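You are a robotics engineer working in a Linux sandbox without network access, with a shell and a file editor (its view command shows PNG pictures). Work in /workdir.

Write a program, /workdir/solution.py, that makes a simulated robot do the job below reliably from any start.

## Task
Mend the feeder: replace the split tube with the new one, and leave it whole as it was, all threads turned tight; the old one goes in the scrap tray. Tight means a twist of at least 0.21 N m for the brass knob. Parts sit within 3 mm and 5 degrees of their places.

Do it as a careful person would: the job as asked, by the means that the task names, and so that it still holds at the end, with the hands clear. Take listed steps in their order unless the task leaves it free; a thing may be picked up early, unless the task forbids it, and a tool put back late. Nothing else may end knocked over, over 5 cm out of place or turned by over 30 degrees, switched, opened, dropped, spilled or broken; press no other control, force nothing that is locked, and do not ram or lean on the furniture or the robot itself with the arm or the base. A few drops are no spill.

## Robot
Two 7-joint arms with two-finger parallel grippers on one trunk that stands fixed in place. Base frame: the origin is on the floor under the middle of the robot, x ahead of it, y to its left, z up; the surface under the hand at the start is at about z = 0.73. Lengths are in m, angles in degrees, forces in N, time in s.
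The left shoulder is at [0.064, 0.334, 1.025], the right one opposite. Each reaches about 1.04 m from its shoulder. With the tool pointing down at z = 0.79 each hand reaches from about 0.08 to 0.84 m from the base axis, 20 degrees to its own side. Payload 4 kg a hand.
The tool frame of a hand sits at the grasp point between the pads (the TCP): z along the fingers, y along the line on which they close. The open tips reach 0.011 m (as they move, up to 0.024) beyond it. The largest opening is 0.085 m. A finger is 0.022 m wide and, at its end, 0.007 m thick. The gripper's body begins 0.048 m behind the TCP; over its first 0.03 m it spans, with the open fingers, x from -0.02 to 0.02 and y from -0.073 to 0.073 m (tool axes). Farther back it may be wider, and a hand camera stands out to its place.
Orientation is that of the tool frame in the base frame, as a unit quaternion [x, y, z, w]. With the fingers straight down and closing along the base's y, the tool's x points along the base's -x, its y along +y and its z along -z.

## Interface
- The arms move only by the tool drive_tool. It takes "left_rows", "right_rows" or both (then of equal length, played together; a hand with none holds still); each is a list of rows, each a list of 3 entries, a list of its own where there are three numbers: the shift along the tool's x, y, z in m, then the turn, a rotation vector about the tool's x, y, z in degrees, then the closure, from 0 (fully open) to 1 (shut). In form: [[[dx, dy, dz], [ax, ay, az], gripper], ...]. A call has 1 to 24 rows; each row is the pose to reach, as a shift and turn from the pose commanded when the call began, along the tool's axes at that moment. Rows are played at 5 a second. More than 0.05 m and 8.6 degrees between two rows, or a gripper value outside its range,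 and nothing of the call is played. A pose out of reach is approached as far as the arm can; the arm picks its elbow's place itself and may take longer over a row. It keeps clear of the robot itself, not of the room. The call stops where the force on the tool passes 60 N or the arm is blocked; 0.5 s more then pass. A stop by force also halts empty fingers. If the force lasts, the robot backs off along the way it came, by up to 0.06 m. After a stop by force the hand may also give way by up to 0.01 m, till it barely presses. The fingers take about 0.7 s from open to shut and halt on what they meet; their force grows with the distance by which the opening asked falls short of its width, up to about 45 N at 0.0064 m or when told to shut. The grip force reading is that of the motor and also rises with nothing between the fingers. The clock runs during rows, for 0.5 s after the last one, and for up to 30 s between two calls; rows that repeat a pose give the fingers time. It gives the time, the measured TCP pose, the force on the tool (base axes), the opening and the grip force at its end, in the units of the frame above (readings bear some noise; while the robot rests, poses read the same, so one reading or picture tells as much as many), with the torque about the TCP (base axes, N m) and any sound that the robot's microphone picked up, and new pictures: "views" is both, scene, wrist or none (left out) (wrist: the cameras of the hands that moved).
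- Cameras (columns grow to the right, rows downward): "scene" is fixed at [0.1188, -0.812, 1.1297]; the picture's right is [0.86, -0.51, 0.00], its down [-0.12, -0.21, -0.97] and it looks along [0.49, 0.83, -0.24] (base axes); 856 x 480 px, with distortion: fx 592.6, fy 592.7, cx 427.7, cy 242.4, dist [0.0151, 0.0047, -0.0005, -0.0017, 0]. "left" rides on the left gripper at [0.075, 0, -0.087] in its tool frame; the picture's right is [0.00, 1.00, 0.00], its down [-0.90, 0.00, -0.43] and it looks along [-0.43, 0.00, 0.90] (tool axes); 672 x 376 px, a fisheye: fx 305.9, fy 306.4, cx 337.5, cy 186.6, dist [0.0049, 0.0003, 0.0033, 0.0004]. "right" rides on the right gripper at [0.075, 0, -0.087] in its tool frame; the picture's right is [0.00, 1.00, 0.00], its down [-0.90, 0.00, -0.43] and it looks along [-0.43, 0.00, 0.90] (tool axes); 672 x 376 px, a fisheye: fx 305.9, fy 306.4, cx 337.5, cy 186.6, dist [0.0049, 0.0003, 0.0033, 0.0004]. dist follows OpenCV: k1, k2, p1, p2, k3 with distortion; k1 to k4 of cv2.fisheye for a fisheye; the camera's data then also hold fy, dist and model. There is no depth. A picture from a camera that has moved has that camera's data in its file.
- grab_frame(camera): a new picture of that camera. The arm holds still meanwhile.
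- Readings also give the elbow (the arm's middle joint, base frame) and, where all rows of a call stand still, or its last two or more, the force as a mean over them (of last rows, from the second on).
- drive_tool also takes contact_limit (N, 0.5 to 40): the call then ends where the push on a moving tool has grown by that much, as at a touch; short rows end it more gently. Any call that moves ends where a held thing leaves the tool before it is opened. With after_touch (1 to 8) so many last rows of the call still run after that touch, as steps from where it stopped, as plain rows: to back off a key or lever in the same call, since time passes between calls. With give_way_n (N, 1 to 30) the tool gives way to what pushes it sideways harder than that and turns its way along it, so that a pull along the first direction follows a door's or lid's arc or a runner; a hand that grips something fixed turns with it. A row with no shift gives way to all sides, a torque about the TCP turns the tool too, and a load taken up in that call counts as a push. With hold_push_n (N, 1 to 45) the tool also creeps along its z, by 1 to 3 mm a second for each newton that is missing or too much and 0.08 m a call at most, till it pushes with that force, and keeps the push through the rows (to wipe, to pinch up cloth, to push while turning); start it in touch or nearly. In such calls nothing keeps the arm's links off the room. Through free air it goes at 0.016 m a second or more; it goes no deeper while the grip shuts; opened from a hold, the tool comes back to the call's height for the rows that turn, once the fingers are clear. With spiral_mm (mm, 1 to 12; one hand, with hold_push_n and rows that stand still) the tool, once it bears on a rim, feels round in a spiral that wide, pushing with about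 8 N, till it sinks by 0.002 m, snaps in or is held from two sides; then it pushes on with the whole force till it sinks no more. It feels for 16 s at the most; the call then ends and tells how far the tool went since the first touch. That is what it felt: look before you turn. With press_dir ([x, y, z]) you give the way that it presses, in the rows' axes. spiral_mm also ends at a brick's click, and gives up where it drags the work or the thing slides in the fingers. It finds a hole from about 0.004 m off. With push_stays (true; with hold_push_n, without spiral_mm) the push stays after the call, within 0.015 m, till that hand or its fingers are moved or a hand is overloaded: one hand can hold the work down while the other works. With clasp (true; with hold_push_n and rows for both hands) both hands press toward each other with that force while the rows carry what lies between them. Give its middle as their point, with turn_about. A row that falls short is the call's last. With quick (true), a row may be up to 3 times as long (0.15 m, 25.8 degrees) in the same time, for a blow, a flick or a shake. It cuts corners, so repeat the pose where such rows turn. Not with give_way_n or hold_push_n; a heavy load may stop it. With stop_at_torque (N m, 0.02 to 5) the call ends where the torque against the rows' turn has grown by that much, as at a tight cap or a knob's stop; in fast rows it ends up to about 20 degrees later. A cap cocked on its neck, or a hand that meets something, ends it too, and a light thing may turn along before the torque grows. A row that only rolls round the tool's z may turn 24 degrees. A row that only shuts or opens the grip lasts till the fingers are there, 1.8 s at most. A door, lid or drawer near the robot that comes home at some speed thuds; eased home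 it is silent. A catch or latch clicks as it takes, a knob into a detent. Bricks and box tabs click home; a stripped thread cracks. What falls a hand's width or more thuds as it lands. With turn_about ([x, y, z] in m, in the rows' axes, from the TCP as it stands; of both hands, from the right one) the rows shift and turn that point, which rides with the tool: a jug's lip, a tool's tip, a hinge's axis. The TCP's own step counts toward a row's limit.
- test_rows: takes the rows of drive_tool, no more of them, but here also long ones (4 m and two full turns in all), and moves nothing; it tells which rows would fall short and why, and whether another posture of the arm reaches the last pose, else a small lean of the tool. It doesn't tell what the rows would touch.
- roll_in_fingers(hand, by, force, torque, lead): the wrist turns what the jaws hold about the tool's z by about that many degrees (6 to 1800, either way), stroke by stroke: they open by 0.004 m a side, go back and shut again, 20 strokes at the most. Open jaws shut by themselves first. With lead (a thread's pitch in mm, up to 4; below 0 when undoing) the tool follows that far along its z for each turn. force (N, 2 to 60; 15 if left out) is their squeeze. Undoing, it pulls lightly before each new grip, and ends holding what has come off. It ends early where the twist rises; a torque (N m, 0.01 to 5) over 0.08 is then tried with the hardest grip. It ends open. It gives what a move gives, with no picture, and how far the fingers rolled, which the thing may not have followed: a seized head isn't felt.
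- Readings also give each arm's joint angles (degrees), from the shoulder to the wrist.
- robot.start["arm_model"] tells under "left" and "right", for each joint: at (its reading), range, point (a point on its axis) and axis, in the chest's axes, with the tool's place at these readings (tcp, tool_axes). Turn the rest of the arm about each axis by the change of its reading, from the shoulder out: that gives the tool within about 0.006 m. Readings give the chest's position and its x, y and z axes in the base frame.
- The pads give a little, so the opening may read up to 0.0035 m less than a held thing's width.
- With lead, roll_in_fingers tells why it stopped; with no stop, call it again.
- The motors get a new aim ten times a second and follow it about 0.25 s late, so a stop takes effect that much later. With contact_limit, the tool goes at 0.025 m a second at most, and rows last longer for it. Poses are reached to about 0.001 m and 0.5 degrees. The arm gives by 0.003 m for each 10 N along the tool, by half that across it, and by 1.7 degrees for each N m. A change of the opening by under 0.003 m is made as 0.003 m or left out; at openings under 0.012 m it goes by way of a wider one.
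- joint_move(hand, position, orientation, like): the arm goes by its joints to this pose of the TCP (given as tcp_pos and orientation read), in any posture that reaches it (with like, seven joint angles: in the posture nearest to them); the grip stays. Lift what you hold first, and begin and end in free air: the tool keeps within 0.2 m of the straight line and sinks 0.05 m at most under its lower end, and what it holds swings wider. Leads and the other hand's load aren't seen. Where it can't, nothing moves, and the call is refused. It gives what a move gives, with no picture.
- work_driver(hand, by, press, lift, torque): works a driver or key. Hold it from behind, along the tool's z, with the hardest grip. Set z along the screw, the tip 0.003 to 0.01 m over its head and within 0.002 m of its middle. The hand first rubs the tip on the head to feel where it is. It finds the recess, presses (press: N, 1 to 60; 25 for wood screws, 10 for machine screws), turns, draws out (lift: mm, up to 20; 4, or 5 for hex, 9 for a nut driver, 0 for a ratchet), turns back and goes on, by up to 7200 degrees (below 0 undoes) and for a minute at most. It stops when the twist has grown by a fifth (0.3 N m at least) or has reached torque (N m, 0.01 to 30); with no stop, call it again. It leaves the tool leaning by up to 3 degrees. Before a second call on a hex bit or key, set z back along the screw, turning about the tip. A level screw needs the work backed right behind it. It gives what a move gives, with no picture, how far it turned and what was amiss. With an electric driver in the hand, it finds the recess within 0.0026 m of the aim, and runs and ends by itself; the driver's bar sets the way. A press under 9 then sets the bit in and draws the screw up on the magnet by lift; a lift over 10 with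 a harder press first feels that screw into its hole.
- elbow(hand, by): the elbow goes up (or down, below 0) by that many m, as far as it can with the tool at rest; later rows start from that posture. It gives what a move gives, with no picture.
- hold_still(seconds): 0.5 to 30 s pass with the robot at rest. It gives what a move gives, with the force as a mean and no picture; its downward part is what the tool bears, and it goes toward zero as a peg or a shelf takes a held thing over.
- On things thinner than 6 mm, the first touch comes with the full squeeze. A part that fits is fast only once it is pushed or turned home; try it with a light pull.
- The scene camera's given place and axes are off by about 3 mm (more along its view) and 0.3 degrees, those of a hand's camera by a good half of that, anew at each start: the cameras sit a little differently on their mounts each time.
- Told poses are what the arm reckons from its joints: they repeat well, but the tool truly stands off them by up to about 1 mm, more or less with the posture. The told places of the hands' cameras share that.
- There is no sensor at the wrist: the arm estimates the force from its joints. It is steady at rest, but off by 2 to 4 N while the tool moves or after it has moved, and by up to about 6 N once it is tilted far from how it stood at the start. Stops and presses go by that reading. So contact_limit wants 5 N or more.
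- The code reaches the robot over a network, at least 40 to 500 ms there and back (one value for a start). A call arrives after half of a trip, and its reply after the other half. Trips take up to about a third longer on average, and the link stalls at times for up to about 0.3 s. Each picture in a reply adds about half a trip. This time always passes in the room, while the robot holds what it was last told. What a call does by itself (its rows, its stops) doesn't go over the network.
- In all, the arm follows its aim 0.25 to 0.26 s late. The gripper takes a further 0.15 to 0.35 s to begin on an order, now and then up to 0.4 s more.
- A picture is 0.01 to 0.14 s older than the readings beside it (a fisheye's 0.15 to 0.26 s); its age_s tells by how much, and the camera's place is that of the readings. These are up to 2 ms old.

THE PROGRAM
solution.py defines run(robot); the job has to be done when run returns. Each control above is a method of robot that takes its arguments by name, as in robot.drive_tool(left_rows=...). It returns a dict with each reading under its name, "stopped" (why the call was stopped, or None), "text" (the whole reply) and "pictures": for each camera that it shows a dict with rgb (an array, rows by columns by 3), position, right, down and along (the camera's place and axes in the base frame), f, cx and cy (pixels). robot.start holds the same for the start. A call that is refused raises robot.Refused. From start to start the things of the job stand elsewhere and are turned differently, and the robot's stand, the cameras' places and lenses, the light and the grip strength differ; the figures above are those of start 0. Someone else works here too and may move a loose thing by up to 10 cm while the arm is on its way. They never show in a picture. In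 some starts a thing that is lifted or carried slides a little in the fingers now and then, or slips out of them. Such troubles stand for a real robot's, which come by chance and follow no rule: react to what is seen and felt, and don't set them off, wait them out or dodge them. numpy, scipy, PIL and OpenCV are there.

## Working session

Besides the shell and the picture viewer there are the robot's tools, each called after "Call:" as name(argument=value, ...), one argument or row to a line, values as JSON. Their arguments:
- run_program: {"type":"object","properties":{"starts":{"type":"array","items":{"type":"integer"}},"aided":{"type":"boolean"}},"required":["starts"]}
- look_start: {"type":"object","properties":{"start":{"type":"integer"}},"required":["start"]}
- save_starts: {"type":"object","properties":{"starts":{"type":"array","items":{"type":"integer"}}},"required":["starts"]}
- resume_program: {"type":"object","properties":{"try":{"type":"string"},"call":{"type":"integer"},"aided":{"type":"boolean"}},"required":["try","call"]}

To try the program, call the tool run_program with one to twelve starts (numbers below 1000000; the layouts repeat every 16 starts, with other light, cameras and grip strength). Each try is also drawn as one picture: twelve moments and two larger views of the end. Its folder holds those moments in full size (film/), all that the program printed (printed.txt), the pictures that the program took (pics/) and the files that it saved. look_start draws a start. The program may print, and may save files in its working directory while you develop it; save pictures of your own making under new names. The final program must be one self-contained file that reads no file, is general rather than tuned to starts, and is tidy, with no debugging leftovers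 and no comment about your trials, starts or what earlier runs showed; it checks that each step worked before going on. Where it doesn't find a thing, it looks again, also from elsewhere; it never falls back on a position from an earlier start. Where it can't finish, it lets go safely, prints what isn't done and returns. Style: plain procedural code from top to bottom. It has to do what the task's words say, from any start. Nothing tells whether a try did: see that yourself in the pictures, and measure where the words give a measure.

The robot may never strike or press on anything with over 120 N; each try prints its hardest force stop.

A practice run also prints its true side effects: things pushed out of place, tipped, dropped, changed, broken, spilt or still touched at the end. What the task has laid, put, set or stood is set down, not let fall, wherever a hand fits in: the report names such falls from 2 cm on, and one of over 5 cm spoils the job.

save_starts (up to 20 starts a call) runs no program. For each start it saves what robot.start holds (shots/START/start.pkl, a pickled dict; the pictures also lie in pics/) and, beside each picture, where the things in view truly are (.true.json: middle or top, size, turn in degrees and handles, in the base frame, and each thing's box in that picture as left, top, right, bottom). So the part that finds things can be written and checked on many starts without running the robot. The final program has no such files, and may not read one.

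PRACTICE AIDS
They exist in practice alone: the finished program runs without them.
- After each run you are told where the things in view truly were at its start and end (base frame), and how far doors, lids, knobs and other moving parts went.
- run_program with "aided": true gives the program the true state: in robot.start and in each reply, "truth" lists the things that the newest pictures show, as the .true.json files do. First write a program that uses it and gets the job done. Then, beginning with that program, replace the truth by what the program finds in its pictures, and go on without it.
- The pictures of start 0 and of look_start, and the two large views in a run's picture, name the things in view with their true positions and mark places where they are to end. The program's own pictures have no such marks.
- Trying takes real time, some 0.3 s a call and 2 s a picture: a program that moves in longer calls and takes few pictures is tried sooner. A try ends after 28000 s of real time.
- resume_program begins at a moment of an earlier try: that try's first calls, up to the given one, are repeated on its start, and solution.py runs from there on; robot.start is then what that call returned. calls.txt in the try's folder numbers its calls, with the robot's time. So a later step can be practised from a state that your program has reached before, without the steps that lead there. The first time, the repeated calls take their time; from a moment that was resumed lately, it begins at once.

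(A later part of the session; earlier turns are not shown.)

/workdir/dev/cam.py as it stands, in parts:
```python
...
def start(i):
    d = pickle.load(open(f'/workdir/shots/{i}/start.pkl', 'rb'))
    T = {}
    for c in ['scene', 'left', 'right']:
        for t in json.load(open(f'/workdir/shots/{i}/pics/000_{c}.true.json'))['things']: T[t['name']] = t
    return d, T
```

View /workdir/pics/z.png

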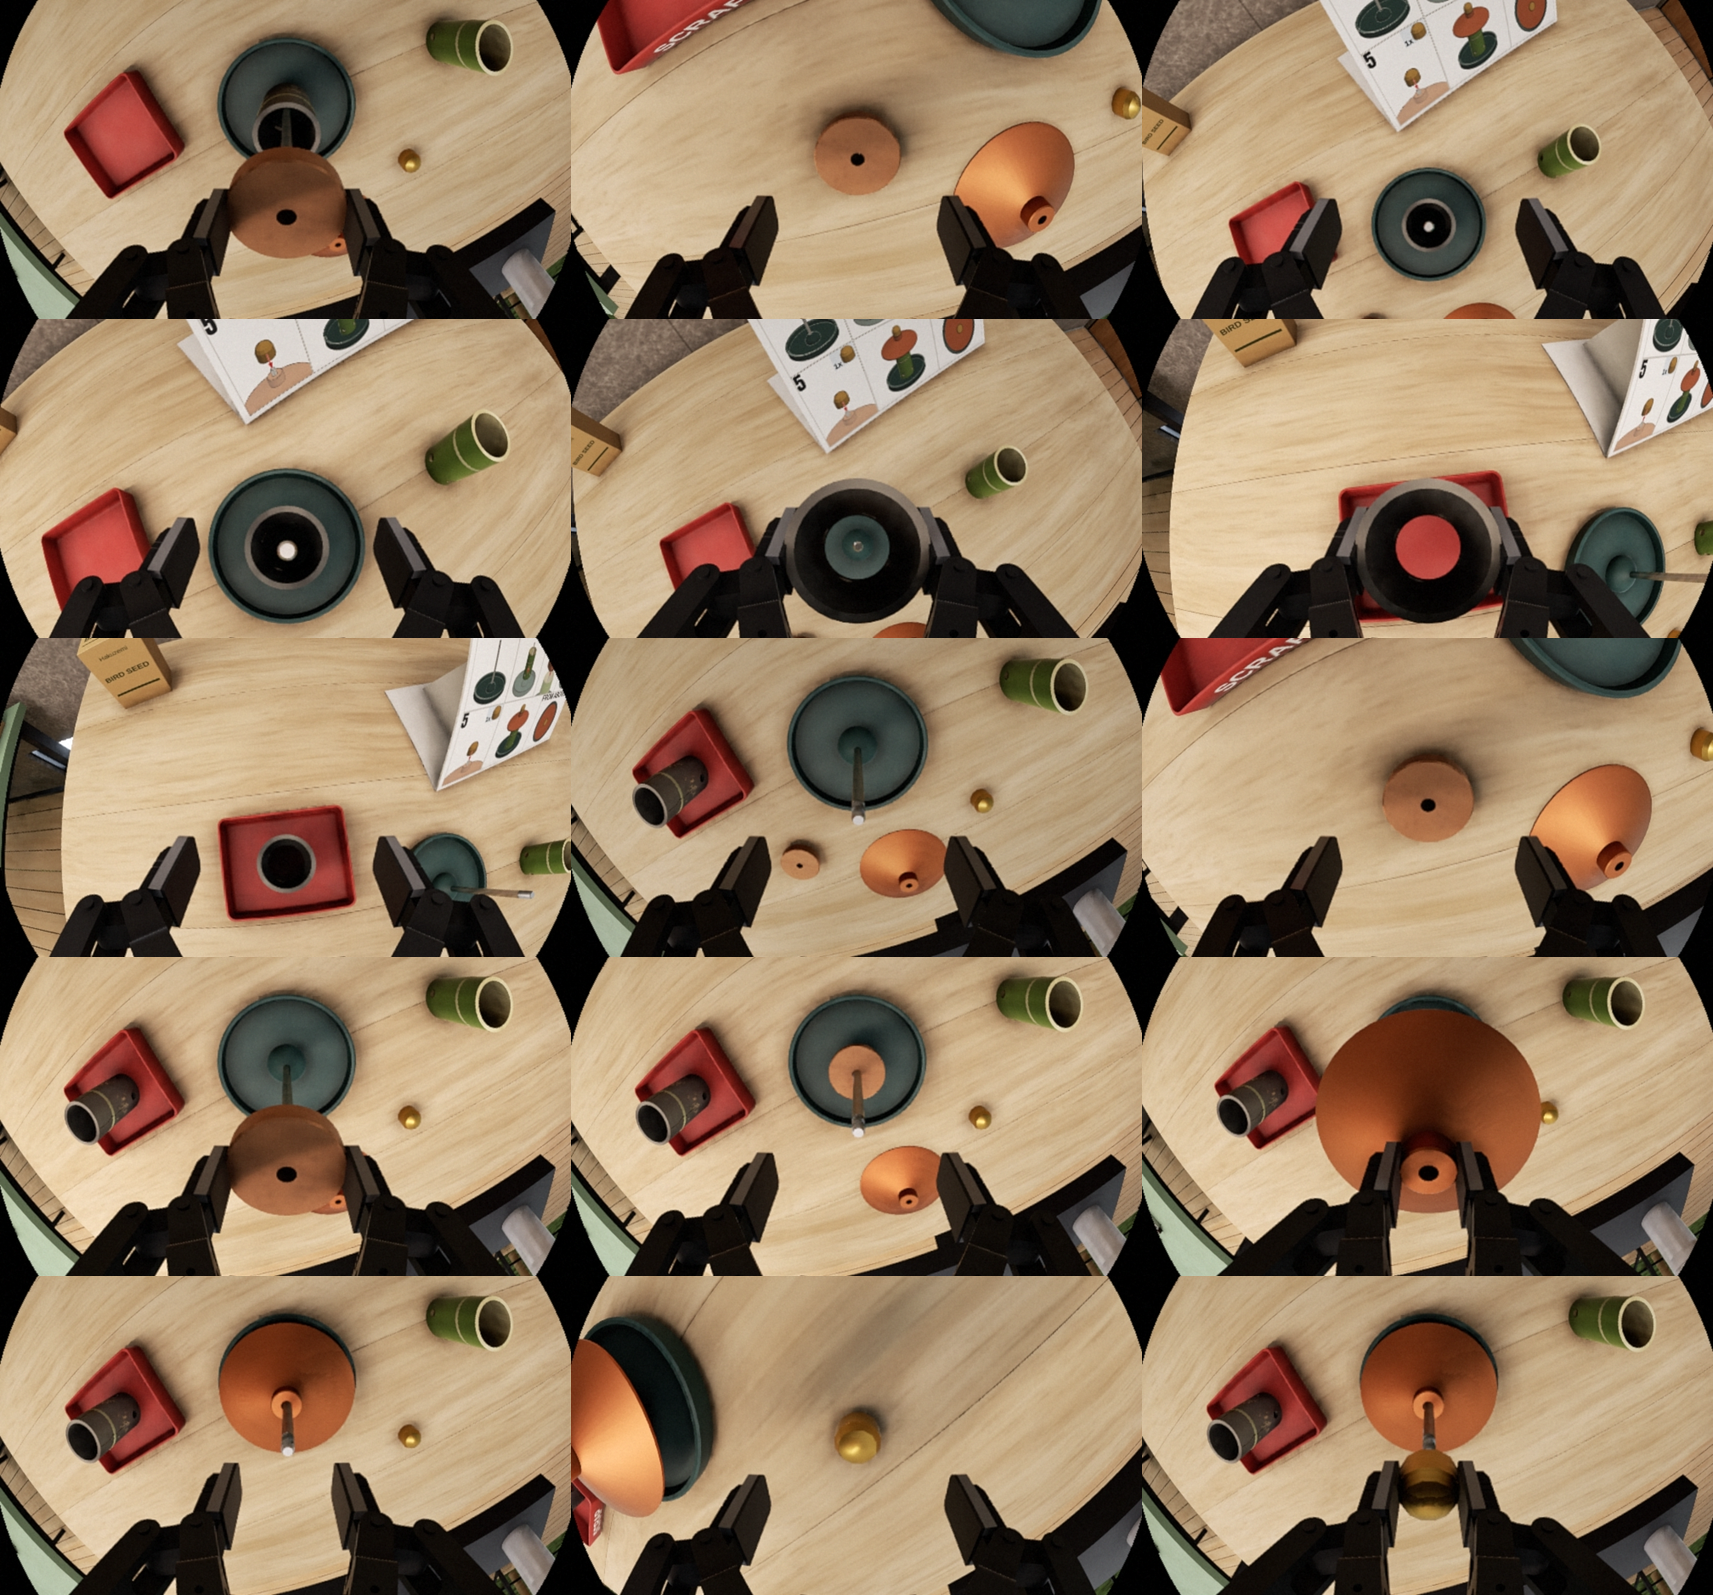

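```bash
cd /workdir; cat > dev/aided2.py <<'E'
import numpy as np, cv2, pickle
from scipy.spatial.transform import Rotation

TABLE = 0.73
SHOULDER = {'left': np.array([0.064, 0.334]), 'right': np.array([0.064, -0.334])}
DOWN = np.diag([-1.0, 1.0, -1.0])
LEAN = 40.0
PITCH = 0.00125
K, D, RF, CL, OT, NT, TR = 'brass knob', 'feeder dish', 'copper roof', 'wooden collar', 'split tube', 'new tube', 'feeder scrap'
S = {}
LOG = []
def log(*a):
    LOG.append(' '.join(str(x) for x in a))
class Trouble(Exception): pass

def attitude(yaw, tilt):
    return Rotation.from_euler('z', yaw, degrees=True).as_matrix() @ DOWN @ Rotation.from_euler('y', tilt, degrees=True).as_matrix()

def tcp(hand):
    return np.array(S['read'][hand + '_tcp_pos'], float)

def axes(hand):
    return Rotation.from_quat(S['read'][hand + '_orientation']).as_matrix()

def truth(name):
    return np.array(S['T'][name].get('centre', S['T'][name].get('top')))

def call(name, **kw):
    r = getattr(S['robot'], name)(**kw)
    S['read'] = {**S['read'], **r}; r = S['read']
    S['n'] += 1
    x = [l for l in r['text'].split('\n') if not l.startswith(('left_', 'right_', 'chest', 'time', 'taken')) and 'joints allow' not in l and 'changed by as much' not in l]
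    if x: log('  !', S['n'], r['time'], x)
    for t in r['truth']:
        old = S['T'].get(t['name'])
        S['T'][t['name']] = t
        if 'centre' not in t:
            if old and np.linalg.norm(np.array(t['top']) - old['top']) > 0.0025: print('MOVED', S['n'], r['time'], t['name'], old['top'], t['top'], t['yaw'])
            continue
        if S['held'] and t['name'] == S['held'][1]:
            h = S['held'][0]
            o = np.r_[1000 * axes(h).T @ (np.array(t['centre']) - tcp(h)), t['tilt']]
            if S['held'][2] is None or np.abs(o - S['held'][2]).max() > 1.8:
                (log if S['held'][2] is None else print)('held', S['n'], r['time'], t['name'], None if S['held'][2] is None else S['held'][2].round(1).tolist(), o.round(1).tolist(), 'w', r[h + '_grip_width'], 'z', r[h + '_tcp_pos'][2])
                S['held'][2] = o
        elif old and np.linalg.norm(np.array(t['centre']) - old['centre']) > 0.004:
            print('MOVED', S['n'], r['time'], t['name'], old['centre'], t['centre'], t['tilt'], 'L', r['left_tcp_pos'], 'R', r['right_tcp_pos'])
    return r

def sync(hand):
    aim = S['aim'][hand]
    R = axes(hand)
    yaw = np.degrees(np.arctan2(-R[0, 1], R[1, 1]))
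    aim['yaw'] += (yaw - aim['yaw'] + 180) % 360 - 180
    aim['tilt'] = float(np.degrees(np.arctan2(R[2, 0], -R[2, 2])))
    aim['p'] = tcp(hand)
    aim['R'] = R

def move(hand, p=None, yaw=None, tilt=None, opening=None, step=0.045, turn=8.3, wait=0, **options):
    aim = S['aim'][hand]
    a = np.r_[aim['p'], aim['yaw'], aim['tilt']]
    b = np.r_[aim['p'] if p is None else p, aim['yaw'] if yaw is None else yaw, aim['tilt'] if tilt is None else tilt]
    if opening is not None:
        aim['grip'] = float(np.clip(1 - opening / 0.085, 0, 1))
    n = max(1, int(np.ceil(max(np.linalg.norm(b[:3] - a[:3]) / step, np.hypot(*(b[3:] - a[3:])) / turn))))
    path = [a + (b - a) * (i + 1) / n for i in range(n)] + [b] * wait
    for k in range(0, len(path), 20):
        frame = aim['R']
        rows = []
        for q in path[k:k + 20]:
            if turn > 8.6:
                rot = [0.0, 0.0, aim['yaw'] - q[3]]
                R = frame @ Rotation.from_rotvec(rot, degrees=True).as_matrix()
            else:
                R = attitude(q[3], q[4])
                rot = Rotation.from_matrix(frame.T @ R).as_rotvec(degrees=True).tolist()
            rows.append([(frame.T @ (q[:3] - aim['p'])).tolist(), rot, aim['grip']])
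        r = call('drive_tool', **{hand + '_rows': rows}, **options)
        aim.update(p=q[:3], yaw=q[3], tilt=q[4], R=R)
        if r['stopped']:
            sync(hand)
            if 'contact_limit' not in options: raise Trouble(r['stopped'])
            return r
        if np.linalg.norm(tcp(hand) - aim['p']) > 0.008 or 'out of reach' in r['text']:
            raise Trouble(f"{hand} not arrived {aim['p'].round(3)} {tcp(hand)} {r[hand + '_joint angles']} {r['text'][:300]}")
    return r

def settle(hand):
    aim = S['aim'][hand]
    goal = aim['p'].copy()
    errs = []
    for _ in range(3):
        off = goal - tcp(hand)
        errs.append((off * 1000).round(1).tolist())
        if np.linalg.norm(off[:2]) < 0.0005: break
        move(hand, aim['p'] + 0.7 * off)
        aim['p'] = goal.copy()
    log('  settle', errs, ((goal - tcp(hand)) * 1000).round(1).tolist(), Rotation.from_matrix(attitude(aim['yaw'], aim['tilt']).T @ axes(hand)).as_rotvec(degrees=True).round(1).tolist())

def look(hand, tag):
    r = call('grab_frame', camera=hand)
    log('look', tag, S['n'], r['time'], r[hand + '_joint angles'])
    pickle.dump(dict(pic=r['pictures'][hand], hand=hand, p=tcp(hand), R=axes(hand), w=r[hand + '_grip_width'], T=dict(S['T'])), open(tag + '.pkl', 'wb'))

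def easy_yaw(hand, xy):
    d = xy[:2] - SHOULDER[hand]
    return 180 + np.degrees(np.arctan2(d[1], d[0]))

def rest_place(hand):
    return np.array([0.40, 0.33 if hand == 'left' else -0.33, 1.13])

def rest(hand):
    p = S['aim'][hand]['p']
    if p[2] < 0.97: move(hand, [p[0], p[1], 0.97])
    move(hand, rest_place(hand), 180, 45, opening=0.085)

def nearest(*places):
    return min(SHOULDER, key=lambda h: max(np.linalg.norm(p[:2] - SHOULDER[h]) for p in places))

def grip(hand, name):
    r = move(hand, opening=0)
    S['held'] = [hand, name, None]
    log(name, 'gripped', r[hand + '_grip_width'], r[hand + '_grasp_force'], r['time'])

def lower(hand, xy, z, name, opening):
    move(hand, [*xy, z + 0.015])
    r = move(hand, [*xy, z - 0.008], step=0.004, contact_limit=6)
    log(name, 'down at', round(1000 * (tcp(hand)[2] - z), 1), bool(r['stopped']), r['time'])
    S['held'] = None
    move(hand, opening=opening)

def run(robot):
    try:
        job(robot)
    except Trouble as e:
        print('TROUBLE', S['n'], e)
        for h in SHOULDER: look(h, 'trouble_' + h)
    finally:
        open('log.txt', 'w').write('\n'.join(LOG))

def job(robot):
    S.update(robot=robot, read=robot.start, n=0, held=None, T={t['name']: t for t in robot.start['truth']})
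    S['aim'] = {h: dict(p=tcp(h), yaw=180.0, tilt=0.0, grip=0.0) for h in SHOULDER}
    for h in sorted(SHOULDER, key=lambda h: -abs(tcp(h)[1])):
        try:
            call('joint_move', hand=h, position=rest_place(h).tolist(), orientation=Rotation.from_matrix(attitude(180, 45)).as_quat().tolist(), like=[0, -15, 0, 110, 0, 40, 0])
        except robot.Refused as e:
            raise Trouble('refused ' + str(e))
        sync(h)
        rest(h)
    for h in SHOULDER:
        look(h, 'survey_' + h)
    c = truth(D)[:2]
    h = nearest(c)
    y0 = easy_yaw(h, c)
    move(h, [*c, 0.99], y0, 0); look(h, 'feeder0')
    c = truth(D)[:2]
    move(h, [*c, 0.955], y0, 0); look(h, 'feeder1')
    move(h, yaw=y0 + 120, turn=23); look(h, 'feeder2')
    move(h, yaw=y0 - 145, turn=23); look(h, 'feeder3')
    c = truth(D)[:2]
    move(h, [*c, 0.9225], opening=0.046, step=0.02); settle(h); look(h, 'feeder4')
    z = 0.9225
    for k in range(12):
        move(h, opening=0)
        z += PITCH * 290 / 360
        move(h, [*c, z], y0 + 145, turn=23)
        if k >= 7:
            before = tcp(h)[2]
            move(h, [*c, z + 0.004])
            log('pull', tcp(h)[2] - before)
            if tcp(h)[2] - before > 0.0018: break
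            move(h, [*c, z])
        move(h, opening=0.046)
        move(h, yaw=y0 - 145, turn=23)
    S['held'] = [h, K, None]
    move(h, [*c, 0.955], step=0.01)
    move(h, yaw=y0, turn=23); look(h, 'knob_up')
    taken = [(c, 0.11), (truth(NT)[:2], 0.07), (truth(TR)[:2], 0.11)]
    spots = {}
    for name, r in ((RF, 0.07), (K, 0.05), (CL, 0.055)):
        G = np.array([[x, y] for x in np.arange(0.39, 0.6, 0.01) for y in np.arange(-0.5, 0.5, 0.01)])
        ok = np.all([np.linalg.norm(G - q, axis=1) > r + rr + 0.025 for q, rr in taken], axis=0) & (np.linalg.norm(G - SHOULDER[h], axis=1) < 0.62)
        G = G[ok]
        spots[name] = G[np.argmin(np.linalg.norm(G - c, axis=1))]
        taken.append((spots[name], r))
    log(h, c, spots)
    ZT = {K: 0.7565, RF: 0.782, CL: 0.762}; ZF = {K: 0.9225, RF: 0.906, CL: 0.864}; UP = {K: 0.955, RF: 0.972, CL: 0.955}; OP = {K: 0.046, RF: 0.046, CL: 0.078}
    for name in (K, RF, CL):
        tag = name[-4:]
        if name != K:
            move(h, [*c, 0.955], y0, opening=0.085); look(h, tag + '_on')
            c = truth(D)[:2]
            move(h, [*c, ZF[name]], opening=OP[name], step=0.02); settle(h)
            grip(h, name)
            move(h, [*c, UP[name]], step=0.01); look(h, tag + '_up')
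        q = spots[name]
        move(h, [*q, UP[name]], easy_yaw(h, q))
        lower(h, q, ZT[name], name, OP[name])
        move(h, [*q, 0.955])
    g = nearest(c, truth(TR))
    if g != h: rest(h)
    move(g, [*c, 1.0], easy_yaw(g, c), LEAN, opening=0.085); look(g, 'old0')
    c = truth(D)[:2]
    move(g, [*c, 0.90]); look(g, 'old1')
    move(g, [*c, 0.825], step=0.02); settle(g)
    grip(g, OT)
    move(g, [*c, 1.005], step=0.02); look(g, 'old_up')
    q = truth(TR)[:2]
    move(g, [*(q - [0.08, 0]), 1.005], easy_yaw(g, q)); look(g, 'old_tray')
    q = truth(TR)[:2]
    move(g, [*q, 1.005])
    lower(g, q, 0.819, OT, 0.085)
    move(g, [*q, 0.97]); look(g, 'old_parked')
    n = truth(NT)[:2]
    f = nearest(c, n)
    if f != g: rest(g)
    move(f, [*n, 0.98], easy_yaw(f, n), LEAN, opening=0.085); look(f, 'new0')
    n = truth(NT)[:2]
    move(f, [*n, 0.88]); look(f, 'new1')
    n = truth(NT)[:2]
    move(f, [*n, 0.815], step=0.02); settle(f)
    grip(f, NT)
    move(f, [*n, 1.005]); look(f, 'new_up')
    move(f, [*c, 1.005], easy_yaw(f, c)); look(f, 'new_over')
    c = truth(D)[:2]
    move(f, [*c, 1.005]); move(f, [*c, 0.86], step=0.02); look(f, 'new_low')
    lower(f, c, 0.825, NT, 0.085)
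    move(f, [*c, 0.92]); look(f, 'new_seated')
    if f != h: rest(f)
    else: move(h, [*c, 0.97])
    move(h, [*c, 0.96], y0, 0); move(h, [*c, 0.935]); look(h, 'rod')
    move(h, [*c, 0.96])
    for name in (CL, RF, K):
        tag = name[-4:]
        q = spots[name]
        move(h, [*q, 0.955], easy_yaw(h, q), opening=0.085); look(h, tag + '_far')
        q = truth(name)[:2]
        move(h, [*q, ZT[name] + 0.045]); look(h, tag + '_near')
        q = truth(name)[:2]
        move(h, [*q, ZT[name]], opening=OP[name], step=0.02); settle(h)
        grip(h, name)
        move(h, [*q, UP[name]]); look(h, tag + '_lifted')
        c = truth(D)[:2]
        move(h, [*c, UP[name]], y0); settle(h); look(h, tag + '_over')
        if name != K:
            r = move(h, [*c, UP[name] - 0.035], step=0.004, contact_limit=6)
            log('enter', bool(r['stopped']), tcp(h))
            if r['stopped']: raise Trouble('missed the rod with ' + name)
            lower(h, c, ZF[name], name, OP[name])
            move(h, [*c, 0.955]); look(h, tag + '_seated')
    move(h, yaw=y0 + 145, turn=23); settle(h)
    r = move(h, [*c, 0.92], step=0.004, contact_limit=6)
    log('enter', bool(r['stopped']), tcp(h))
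    S['held'] = None
    z = tcp(h)[2] - 0.001
    for k in range(7):
        z -= PITCH * 290 / 360
        r = move(h, [*c, z], y0 - 145, turn=23)
        move(h, opening=0.046)
        move(h, yaw=y0 + 145 if k < 6 else y0 + 60, turn=23)
        move(h, opening=0)
    r = call('roll_in_fingers', hand=h, by=360, force=40, torque=0.35, lead=1.25)
    sync(h)
    move(h, [*c, 0.96], opening=0.085); look(h, 'done')
    rest(h)
    print('end', S['read']['time'], S['n'])
E
cp dev/aided2.py solution.py; cat runs/014_start3/calls.txt | head -8 | cut -c1-200
```

```text
1 3.5 s drive_tool
2 5.6 s drive_tool
3 5.8 s grab_frame
4 9.6 s drive_tool
5 11.7 s drive_tool
6 11.9 s grab_frame
7 15.8 s drive_tool
8 16.1 s grab_frame
```

Call:
run_program(
  starts=[1,2,4,5,7,9],
  aided=true,
)

```text
start 1: the program ran to its end; ended at 494 s after 214 calls; force stops 0; side effects: none; picture: runs/015_start1/film.png
truly, at the start (base frame, m): feeder dish middle [0.509, 0.07, 0.819], turned -78.0 degrees; new tube middle [0.521, -0.095, 0.78], turned 131.0 degrees; copper roof middle [0.509, 0.07, 0.875], turned -78.0 degrees; brass knob middle [0.509, 0.07, 0.909], turned -78.0 degrees; split tube middle [0.509, 0.07, 0.79], turned -78.0 degrees; feeder scrap top [0.63, 0.3, 0.734], turned -90.0 degrees; scrap tray middle [0.63, 0.3, 0.747], turned -90.0 degrees
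truly, at the end (base frame, m): feeder dish middle [0.509, 0.07, 0.819], turned -78.0 degrees; new tube middle [0.51, 0.071, 0.79], turned 146.0 degrees; copper roof middle [0.509, 0.069, 0.875], turned -74.0 degrees; brass knob middle [0.509, 0.07, 0.909], turned 33.0 degrees; split tube middle [0.63, 0.301, 0.784], turned -50.0 degrees; feeder scrap top [0.63, 0.3, 0.734], turned -90.0 degrees
MOVED 50 147.0 brass knob [0.509, 0.069, 0.917] [0.509, 0.069, 0.921] 1 L [0.5091, 0.0698, 0.9344] R [0.3997, -0.3304, 1.1298]
end 493.5 214

start 2: the program ran to its end; ended at 344 s after 185 calls; force stops 0; side effects: feeder knob is still touched; picture: runs/015_start2/film.png
truly, at the start (base frame, m): feeder dish middle [0.532, -0.07, 0.819], turned -79.0 degrees; new tube middle [0.488, -0.253, 0.78], turned 12.0 degrees; copper roof middle [0.532, -0.07, 0.875], turned -79.0 degrees; brass knob middle [0.532, -0.07, 0.909], turned -79.0 degrees; split tube middle [0.532, -0.07, 0.79], turned -79.0 degrees; feeder scrap top [0.63, 0.3, 0.734], turned -90.0 degrees; scrap tray middle [0.63, 0.3, 0.747], turned -90.0 degrees
truly, at the end (base frame, m): feeder dish middle [0.532, -0.07, 0.819], turned -78.0 degrees; new tube middle [0.533, -0.07, 0.79], turned 31.0 degrees; copper roof middle [0.531, -0.07, 0.875], turned -69.0 degrees; brass knob middle [0.531, -0.07, 0.942], turned -31.0 degrees; split tube middle [0.63, 0.299, 0.784], turned -42.0 degrees; feeder scrap top [0.63, 0.3, 0.734], turned -90.0 degrees; bird feeder leaflet middle [0.899, 0.022, 0.863], turned -94.0 degrees; scrap tray middle [0.63, 0.3, 0.747], turned -90.0 degrees
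MOVED 50 138.2 brass knob [0.532, -0.07, 0.917] [0.532, -0.07, 0.921] 0 L [0.3998, 0.3299, 1.1297] R [0.532, -0.0694, 0.9342]
TROUBLE 183 right not arrived [ 0.532 -0.07   0.955] [ 0.5306 -0.0696  0.9551] [0.5, 78.0, -114.6, 73.0, -95.2, -116.8, 175.5] time: 342.4
left_tcp_pos: [0.4005, 0.3292, 1.1295]
left_orientation: [0.924, 0.001, 0.383, -0.001]
left_ft_force: [-1.4, 1.2, -1.5]
left_moment: [-0.22, -0.16, -0.04]
left_grip_width: 0.0847
left_grasp_force: 0.1
left_joint angles: [-43.6, -29.9, -19.3, 125.7, -37.4, 44.8, 41.0]
left_elbow: [-0.097,

start 4: the program ran to its end; ended at 260 s after 129 calls; force stops 0; side effects: none; picture: runs/015_start4/film.png
truly, at the start (base frame, m): feeder dish middle [0.615, -0.08, 0.819], turned -164.0 degrees; new tube middle [0.794, -0.117, 0.78], turned 178.0 degrees; copper roof middle [0.615, -0.08, 0.875], turned -164.0 degrees; brass knob middle [0.615, -0.08, 0.909], turned -164.0 degrees; split tube middle [0.615, -0.08, 0.79], turned -164.0 degrees; feeder scrap top [0.73, 0.3, 0.734], turned -90.0 degrees
truly, at the end (base frame, m): feeder dish middle [0.615, -0.08, 0.819], turned -164.0 degrees; new tube middle [0.615, -0.08, 0.79], turned -173.0 degrees; wooden collar middle [0.511, 0.09, 0.741], turned -145.0 degrees; copper roof middle [0.5, -0.251, 0.751], turned -169.0 degrees; brass knob middle [0.44, -0.022, 0.743], turned -154.0 degrees; split tube middle [0.731, 0.299, 0.784], turned -130.0 degrees; feeder scrap top [0.73, 0.3, 0.734], turned -90.0 degrees; bird feeder leaflet middle [0.963, -0.008, 0.863], turned -85.0 degrees
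held 52 141.7 brass knob [-0.7, -0.6, 13.7, 1.0] [-0.0, 1.8, 14.0, 0.0] w 0.0296 z 0.955
TROUBLE 127 right not arrived [0.51  0.09  0.955] [ 0.6147 -0.0801  0.96  ] [175.3, -63.9, 94.7, 60.6, 66.1, 96.3, -31.8] time: 259.3
left_tcp_pos: [0.3997, 0.3301, 1.1299]
left_orientation: [0.924, -0.002, 0.383, -0.001]
left_ft_force: [-1.2, -0.8, -0.2]
left_moment: [0.08, -0.11, 0.12]
left_grip_width: 0.0851
left_grasp_force: 0.0
left_joint angles: [-42.5, -29.7, -18.5, 125.7, -36.7, 44.7, 40.9]
left_elbow: [-0.0989

start 5: the program ran to its end; ended at 295 s after 176 calls; force stops 0; side effects: feeder knob is still touched; picture: runs/015_start5/film.png
truly, at the start (base frame, m): feeder dish middle [0.637, 0.056, 0.819], turned -139.0 degrees; new tube middle [0.624, -0.141, 0.78], turned -14.0 degrees; copper roof middle [0.637, 0.056, 0.875], turned -139.0 degrees; brass knob middle [0.637, 0.056, 0.909], turned -139.0 degrees; split tube middle [0.637, 0.056, 0.79], turned -139.0 degrees; feeder scrap top [0.68, 0.35, 0.734], turned -90.0 degrees
truly, at the end (base frame, m): feeder dish middle [0.637, 0.056, 0.819], turned -139.0 degrees; new tube middle [0.638, 0.056, 0.79], turned 1.0 degrees; copper roof middle [0.637, 0.056, 0.875], turned -131.0 degrees; brass knob middle [0.637, 0.056, 0.942], turned -107.0 degrees; split tube middle [0.68, 0.35, 0.784], turned -111.0 degrees; feeder scrap top [0.68, 0.35, 0.734], turned -90.0 degrees; bird feeder leaflet middle [0.959, 0.139, 0.863], turned -87.0 degrees; scrap tray middle [0.68, 0.35, 0.747], turned -90.0 degrees
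MOVED 50 131.5 brass knob [0.637, 0.056, 0.917] [0.637, 0.057, 0.921] 0 L [0.6369, 0.0562, 0.9347] R [0.4003, -0.3304, 1.1302]
TROUBLE 174 left not arrived [0.637 0.056 0.955] [0.6367 0.0558 0.9548] [47.2, 68.1, 93.5, 45.9, 103.6, -107.6, -175.0] time: 294.8
left_tcp_pos: [0.6367, 0.0558, 0.9548]
left_orientation: [1.0, -0.031, -0.001, 0.002]
left_ft_force: [0.0, 1.4, -1.3]
left_moment: [-0.26, 0.03, 0.08]
left_grip_width: 0.0297
left_grasp_force: 33.8
left_joint angles: [47.2, 68.1, 93.5, 45.9, 103.6, -107.6, -175.0]
left_elbow: [0.3359, 0.

start 7: the program ran to its end; ended at 233 s after 131 calls; force stops 0; side effects: none; picture: runs/015_start7/film.png
truly, at the start (base frame, m): feeder dish middle [0.548, -0.142, 0.819], turned -151.0 degrees; new tube middle [0.729, -0.215, 0.78], turned -132.0 degrees; copper roof middle [0.548, -0.142, 0.875], turned -151.0 degrees; brass knob middle [0.548, -0.142, 0.909], turned -151.0 degrees; split tube middle [0.548, -0.142, 0.79], turned -151.0 degrees; feeder scrap top [0.68, 0.2, 0.734], turned -90.0 degrees; scrap tray middle [0.68, 0.2, 0.747], turned -90.0 degrees
truly, at the end (base frame, m): feeder dish middle [0.548, -0.142, 0.819], turned -151.0 degrees; new tube middle [0.548, -0.142, 0.79], turned -120.0 degrees; wooden collar middle [0.551, 0.05, 0.741], turned -139.0 degrees; copper roof middle [0.4, 0.0, 0.751], turned -114.0 degrees; brass knob middle [0.471, -0.311, 0.743], turned -154.0 degrees; split tube middle [0.681, 0.201, 0.784], turned -118.0 degrees; feeder scrap top [0.68, 0.2, 0.734], turned -90.0 degrees; scrap tray middle [0.68, 0.2, 0.747], turned -90.0 degrees; bird feeder leaflet middle [0.958, -0.086, 0.863], turned -99.0 degrees
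TROUBLE 129 right not arrived [0.55  0.05  0.955] [ 0.55   -0.0597  0.9579] [175.4, -61.3, 94.6, 70.4, 61.4, 95.3, -37.0] time: 232.8
left_tcp_pos: [0.3998, 0.3299, 1.1294]
left_orientation: [0.924, -0.001, 0.383, -0.001]
left_ft_force: [1.6, -0.9, 0.3]
left_moment: [-0.24, 0.35, 0.21]
left_grip_width: 0.0851
left_grasp_force: 0.1
left_joint angles: [-42.2, -29.7, -18.5, 125.8, -36.5, 44.3, 40.5]
left_elbow: [-0.0989,

start 9: the program ran to its end; ended at 181 s after 77 calls; force stops 0; side effects: none; picture: runs/015_start9/film.png
truly, at the start (base frame, m): feeder dish middle [0.516, -0.145, 0.819], turned -67.0 degrees; new tube middle [0.675, -0.16, 0.78], turned 37.0 degrees; wooden collar middle [0.516, -0.145, 0.843], turned -67.0 degrees; copper roof middle [0.516, -0.145, 0.875], turned -67.0 degrees; brass knob middle [0.516, -0.145, 0.909], turned -67.0 degrees; split tube middle [0.516, -0.145, 0.79], turned -67.0 degrees; feeder scrap top [0.63, 0.15, 0.734], turned -90.0 degrees
truly, at the end (base frame, m): feeder dish middle [0.516, -0.145, 0.819], turned -66.0 degrees; new tube middle [0.675, -0.16, 0.78], turned 37.0 degrees; wooden collar middle [0.442, 0.127, 0.741], turned -16.0 degrees; copper roof middle [0.521, -0.35, 0.751], turned -83.0 degrees; brass knob middle [0.402, 0.001, 0.743], turned -32.0 degrees; split tube middle [0.516, -0.145, 0.79], turned -66.0 degrees; feeder scrap top [0.63, 0.15, 0.734], turned -90.0 degrees; scrap tray middle [0.63, 0.15, 0.747], turned -90.0 degrees
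MOVED 48 136.3 brass knob [0.517, -0.145, 0.917] [0.516, -0.145, 0.921] 1 L [0.3997, 0.3297, 1.1298] R [0.5165, -0.145, 0.9344]
held 75 180.3 wooden collar [-0.2, -0.3, 21.7, 0.0] [-2.8, 5.6, 209.8, 17.0] w 0.0468 z 0.9558
TROUBLE 75 stopped in row 7 (right hand): the held thing left the tool; the commanded pose is now the measured one
held 76 180.3 wooden collar [-2.8, 5.6, 209.8, 17.0] [-2.6, 4.2, 214.8, 0.0] w 0.0468 z 0.9558
```

```bash
cd /workdir; for s in 2 4 5; do echo == $s; grep '^look' runs/015_start$s/log.txt | cut -d' ' -f2,3,5- | tr -d ',' | awk '{printf "%s %s:",$1,$2; for(i=3;i<=NF;i++){gsub(/[\[\]]/,"",$i); printf " %d",$i}; printf " | "}'; echo; done; tail -22 runs/015_start9/log.txt | cut -c1-260; sed -n 68,77p runs/015_start9/calls.txt
```

```text
== 2
survey_left 5: -10 -26 -4 126 -9 35 10 | survey_right 6: -10 -26 -4 126 -9 35 10 | feeder0 8: 13 36 -28 69 17 77 -11 | feeder1 10: 14 38 -27 73 17 72 -12 | feeder2 12: -3 56 -77 72 54 89 83 | feeder3 14: 63 53 79 75 -52 90 -107 | feeder4 19: 64 55 77 79 -53 86 -105 | knob_up 53: 51 39 41 74 -25 75 19 | roof_on 60: 51 39 41 75 -25 74 19 | roof_up 64: 50 38 40 73 -24 77 18 | llar_on 71: 50 39 40 74 -25 75 19 | llar_up 78: 50 38 40 75 -25 75 19 | old0 87: 11 28 -40 101 54 24 -46 | old1 89: 44 31 6 109 70 -3 -71 | old_up 96: 12 27 -39 100 50 23 -43 | old_tray 98: -28 9 -36 122 33 12 -32 | old_parked 104: -12 21 -18 113 46 9 -43 | new0 107: 4 2 -4 133 -4 3 5 | new1 109: 0 21 -13 142 -10 -24 11 | new_up 114: -69 7 -83 129 -136 -11 139 | new_over 116: -18 24 -63 114 -111 -26 119 | new_low 119: -6 42 -50 125 -53 -34 66 | new_seated 124: -4 29 -44 122 -70 -21 77 | rod 128: 0 49 -60 75 -137 -78 150 | llar_far 131: -62 28 -77 112 -149 -64 146 | llar_near 133: -45 41 -55 124 -127 -42 127 | llar_lifted 140: -62 28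 -76 112 -149 -64 146 | llar_over 144: -1 50 -65 73 -135 -82 149 | llar_seated 150: 0 50 -65 72 -135 -82 149 | roof_far 152: 19 50 -68 75 -133 -83 146 | roof_near 154: 20 59 -61 85 -126 -68 141 | roof_lifted 159: 19 49 -69 73 -134 -85 148 | roof_over 164: 0 49 -65 70 -135 -85 150 | roof_seated 170: 0 50 -66 72 -134 -83 148 | knob_far 172: -33 49 -63 74 -137 -81 150 | knob_near 174: -31 59 -55 85 -128 -63 143 | knob_lifted 179: -33 48 -63 74 -137 -81 149 | knob_over 182: -1 51 -67 72 -134 -84 148 | trouble_left 184: -43 -29 -19 125 -37 44 41 | trouble_right 185: 0 78 -114 73 -95 -116 175 | 
== 4
survey_left 5: -10 -26 -4 126 -10 36 11 | survey_right 6: -10 -26 -5 126 -9 36 10 | feeder0 8: 14 47 -25 49 18 87 -8 | feeder1 10: 14 47 -25 54 18 81 -9 | feeder2 12: 3 56 -61 53 47 89 96 | feeder3 14: 47 54 63 56 -47 90 -119 | feeder4 18: 48 56 62 59 -47 87 -118 | knob_up 52: 44 51 53 55 -39 87 21 | roof_on 59: 44 51 51 55 -37 87 21 | roof_up 65: 43 50 52 53 -37 90 20 | llar_on 72: 44 51 52 55 -38 88 20 | llar_up 77: 44 51 52 55 -38 88 21 | old0 86: 12 36 -40 86 51 30 -39 | old1 88: 22 41 -22 94 66 14 -58 | old_up 92: 12 36 -40 86 50 30 -37 | old_tray 94: -21 22 -32 105 42 19 -38 | old_parked 100: -15 33 -26 93 45 20 -37 | new0 103: 167 -51 123 73 67 41 -40 | new1 105: 170 -56 133 79 79 30 -54 | new_up 111: 165 -52 117 71 69 46 -38 | new_over 113: 157 -34 113 104 71 34 -56 | new_low 116: 166 -49 125 114 115 34 -95 | new_seated 121: 164 -40 124 111 97 29 -81 | rod 125: 174 -65 96 62 66 93 -32 | trouble_left 128: -42 -29 -18 125 -36 44 40 | trouble_right 129: 175 -63 94 60 66 96 -31 | 
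== 5
survey_left 5: -11 -26 -4 125 -10 36 11 | survey_right 6: -10 -26 -4 126 -9 35 10 | feeder0 8: 18 52 -25 36 19 93 -7 | feeder1 10: 17 52 -25 43 19 86 -8 | feeder2 12: 42 55 53 46 -42 92 -101 | feeder3 14: 11 56 -45 42 36 90 130 | feeder4 19: 10 57 -45 47 36 85 128 | knob_up 53: 10 58 -50 42 40 91 -16 | roof_on 60: 10 57 -50 43 40 90 -16 | roof_up 66: 11 56 -48 40 38 92 -15 | llar_on 73: 10 57 -49 42 40 91 -15 | llar_up 79: 11 57 -48 43 38 90 -15 | old0 86: -4 31 -44 96 56 27 -45 | old1 88: 13 35 -16 105 85 8 -80 | old_up 92: 54 27 43 99 127 -26 -134 | old_tray 94: 37 16 50 116 125 -20 -127 | old_parked 100: 32 31 49 105 109 -26 -118 | new0 103: 7 22 -14 107 28 11 -25 | new1 105: 22 32 6 114 28 -8 -29 | new_up 110: 3 20 -19 105 25 16 -22 | new_over 112: 19 33 -22 85 29 25 -23 | new_low 115: 32 43 -2 95 34 1 -32 | new_seated 120: 26 38 -10 92 32 11 -29 | rod 125: 46 61 68 48 125 -94 -155 | llar_far 128: 52 42 82 98 136 -79 -136 | llar_near 130: 46 55 70 109 120 -63 -125 | llar_lifted 135: 52 43 82 97 136 -79 -136 | llar_over 138: 44 59 67 44 126 -97 -157 | llar_seated 144: 45 59 68 45 126 -97 -157 | roof_far 146: 72 41 80 98 137 -78 -137 | roof_near 148: 67 51 69 108 124 -63 -129 | roof_lifted 152: 73 40 81 96 139 -79 -139 | roof_over 156: 44 59 67 42 126 -99 -158 | roof_seated 162: 44 59 67 45 126 -97 -157 | knob_far 164: 70 53 69 64 131 -89 -149 | knob_near 166: 70 64 63 75 123 -74 -143 | knob_lifted 171: 69 53 68 64 131 -90 -150 | knob_over 173: 44 59 67 45 126 -96 -157 | trouble_left 175: 47 68 93 45 103 -107 -175 | trouble_right 176: 13 -26 7 126 12 36 -12 | 
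look feeder3 14 30.9 [63.3, 51.2, 84.3, 86.8, -51.0, 87.0, -101.8]
  settle [[-1.2, 0.6, -0.5], [-0.1, -0.3, -0.1]] [-0.1, -0.3, -0.1] [0.4, -0.3, 0.1]
look feeder4 17 33.6 [63.2, 53.2, 82.1, 90.1, -53.1, 83.2, -100.2]
pull 0.0038000000000000256
held 49 137.7 brass knob None [0.6, -0.4, 13.8, 1.0] w 0.0295 z 0.9558
look knob_up 51 140.5 [42.5, 31.0, 32.7, 86.2, -17.6, 67.5, 15.7]
right [ 0.516 -0.145] {'copper roof': array([ 0.52, -0.35]), 'brass knob': array([4.0000000e-01, 4.4408921e-16]), 'wooden collar': array([0.44, 0.13])}
brass knob down at 0.2 True 146.7
look roof_on 58 151.8 [42.2, 31.1, 32.5, 85.9, -17.4, 68.0, 15.8]
  settle [[0.6, -0.5, 0.0], [-0.1, 0.4, -0.5]] [-0.1, 0.4, -0.5] [-0.2, -0.0, -0.2]
copper roof gripped 0.0276 40.7 156.6
held 62 158.8 copper roof None [0.0, 0.2, 31.2, 0.0] w 0.0276 z 0.9732
look roof_up 63 158.8 [41.8, 29.9, 31.6, 83.9, -15.9, 70.5, 14.4]
copper roof down at -0.1 True 164.9
look llar_on 70 170.1 [42.0, 31.1, 32.2, 85.8, -17.2, 68.0, 15.5]
  settle [[-0.1, 0.2, -0.3]] [-0.1, 0.2, -0.3] [0.2, -0.3, 0.2]
wooden collar gripped 0.058 40.7 174.5
held 73 177.4 wooden collar None [-0.2, -0.3, 21.7, 0.0] w 0.058 z 0.9557
look llar_up 74 177.4 [41.7, 30.9, 31.8, 85.8, -17.2, 68.0, 15.4]
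  ! 75 180.3 ['heard: thud', 'stopped in row 7 (right hand): the held thing left the tool; the commanded pose is now the measured one']
look trouble_left 76 180.3 [-9.9, -26.8, -4.0, 126.1, -10.5, 36.1, 11.5]
look trouble_right 77 180.3 [60.2, 44.0, 22.1, 59.4, -15.6, 79.0, 10.1]
68 168.2 s drive_tool
69 170.1 s drive_tool
70 170.4 s grab_frame
71 172.4 s drive_tool
72 174.5 s drive_tool
73 177.4 s drive_tool
74 177.7 s grab_frame
75 180.3 s drive_tool
76 180.6 s grab_frame
77 181.1 s grab_frame
```

View /workdir/runs/015_start9/film.png

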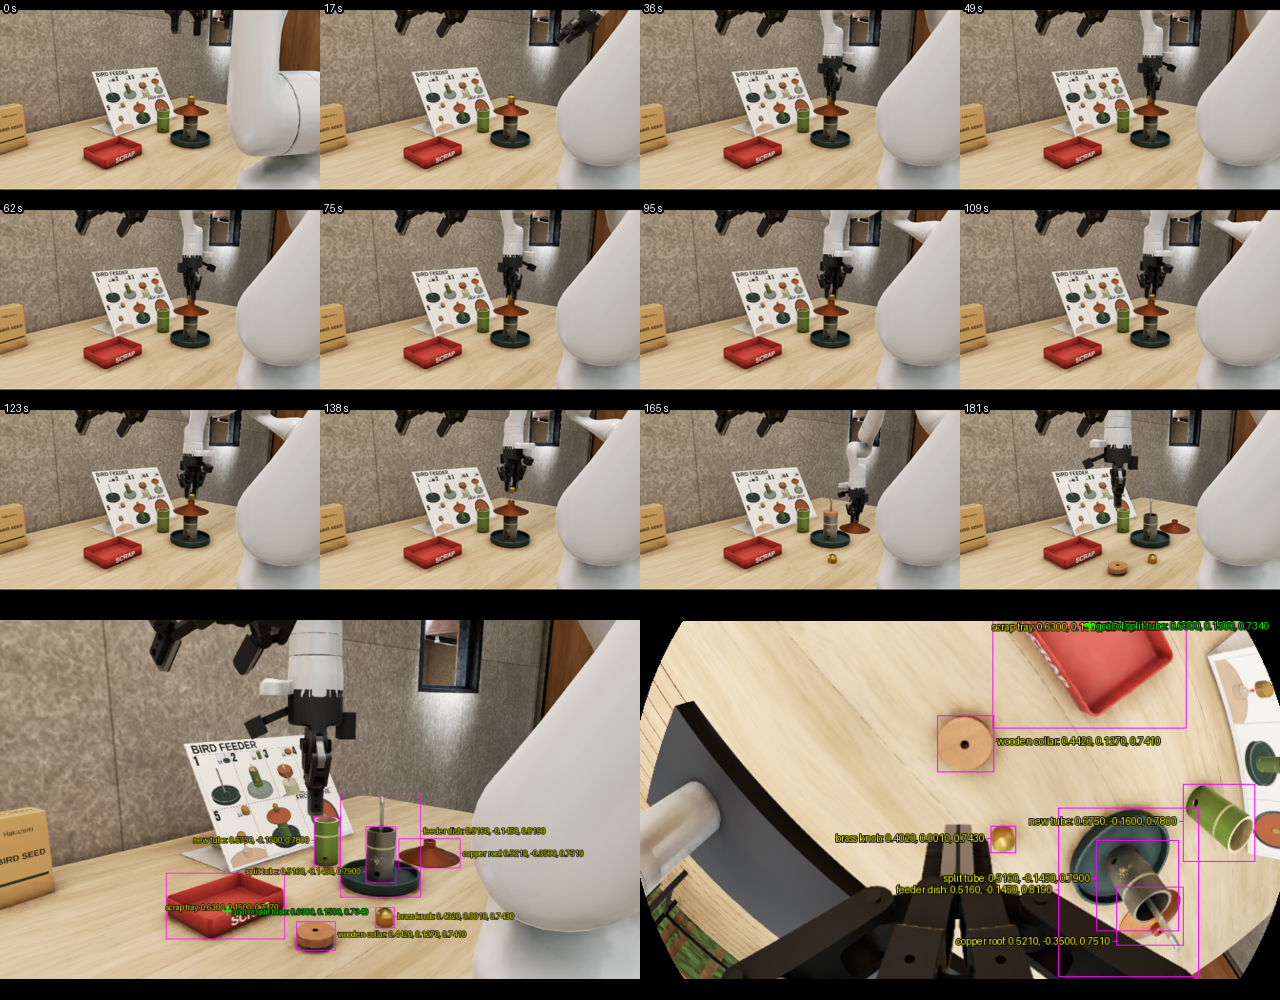

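```bash
cd /workdir; python3 - <<'E'
s=open('dev/aided2.py').read()
s=s.replace("return np.array([0.40, 0.33 if hand == 'left' else -0.33, 1.13])","return np.array([0.55, 0.38 if hand == 'left' else -0.38, 1.15])")
s=s.replace("""    move(hand, rest_place(hand), 180, 45, opening=0.085)
""","""    move(hand, rest_place(hand), 180, 25, opening=0.085)
    q = np.array(S['read'][hand + '_joint angles'])
    if q[1] < 0 or q[5] < 0 or abs(q[2]) > 70 or abs(q[4]) > 70:
        log('reset', q)
        reset(hand)

def reset(h):
    try:
        call('joint_move', hand=h, position=rest_place(h).tolist(), orientation=Rotation.from_matrix(attitude(180, 25)).as_quat().tolist(), like=[0, 15, 0, 70, 0, 70, 0])
    except S['robot'].Refused as e:
        raise Trouble('refused ' + str(e))
    S['aim'][h]['yaw'] = 180
    sync(h)

def lean_yaw(hand, xy):
    d = np.linalg.norm(xy[:2] - SHOULDER[hand])
    return easy_yaw(hand, xy) + (-1 if hand == 'left' else 1) * np.clip((0.8 - d) * 200, 0, 50)
""")
a=s.index("        try:\n            call('joint_move', hand=h, position=rest_place(h).tolist(), orientation=Rotation.from_matrix(attitude(180, 45))")
b=s.index("    for h in SHOULDER:\n        look(h, 'survey_' + h)")
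s=s[:a]+"        reset(h)\n"+s[b:]
s=s.replace("easy_yaw(g, c), LEAN","lean_yaw(g, c), LEAN").replace("easy_yaw(g, q)","lean_yaw(g, q)").replace("easy_yaw(f, n)","lean_yaw(f, n)").replace("easy_yaw(f, c)","lean_yaw(f, c)")
s=s.replace("""    if f != h: rest(f)
    else: move(h, [*c, 0.97])
""","""    rest(f)
""")
open('dev/aided3.py','w').write(s)
a=s.index("    c = truth(D)[:2]\n    h = nearest(c)")
t=s[:a]+'''    f = 'right'
    spots = [truth(NT)[:2].copy(), np.array([0.45, -0.45])]
    if np.linalg.norm(spots[0] - spots[1]) < 0.15: spots[1] = np.array([0.62, -0.5])
    for k in range(4):
        n = truth(NT)[:2]
        if S['T'][NT]['tilt'] > 5: print('lying', S['T'][NT]); look(f, 'lying'); break
        move(f, [*n, 0.98], lean_yaw(f, n), LEAN, opening=0.085); look(f, 'new0_%d' % k)
        n = truth(NT)[:2]
        move(f, [*n, 0.88]); look(f, 'new1_%d' % k)
        n = truth(NT)[:2]
        move(f, [*n, 0.815], step=0.02)
        grip(f, NT)
        q = spots[(k + 1) % 2]
        try:
            move(f, [*n, 1.005]); look(f, 'new_up_%d' % k)
            move(f, [*q, 1.005], lean_yaw(f, q)); look(f, 'new_over_%d' % k)
            lower(f, q, 0.815, NT, 0.085)
            move(f, [*q, 0.98])
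        except Trouble as e:
            print('trouble', k, str(e)[:60], tcp(f), truth(NT), S['T'][NT]['tilt'])
            S['held'] = None
            move(f, opening=0.085, wait=5)
            look(f, 'dropped_%d' % k)
            move(f, [*tcp(f)[:2], 1.005])
    rest(f)
'''
open('solution.py','w').write(t)
E
```

```text
(no output)
```

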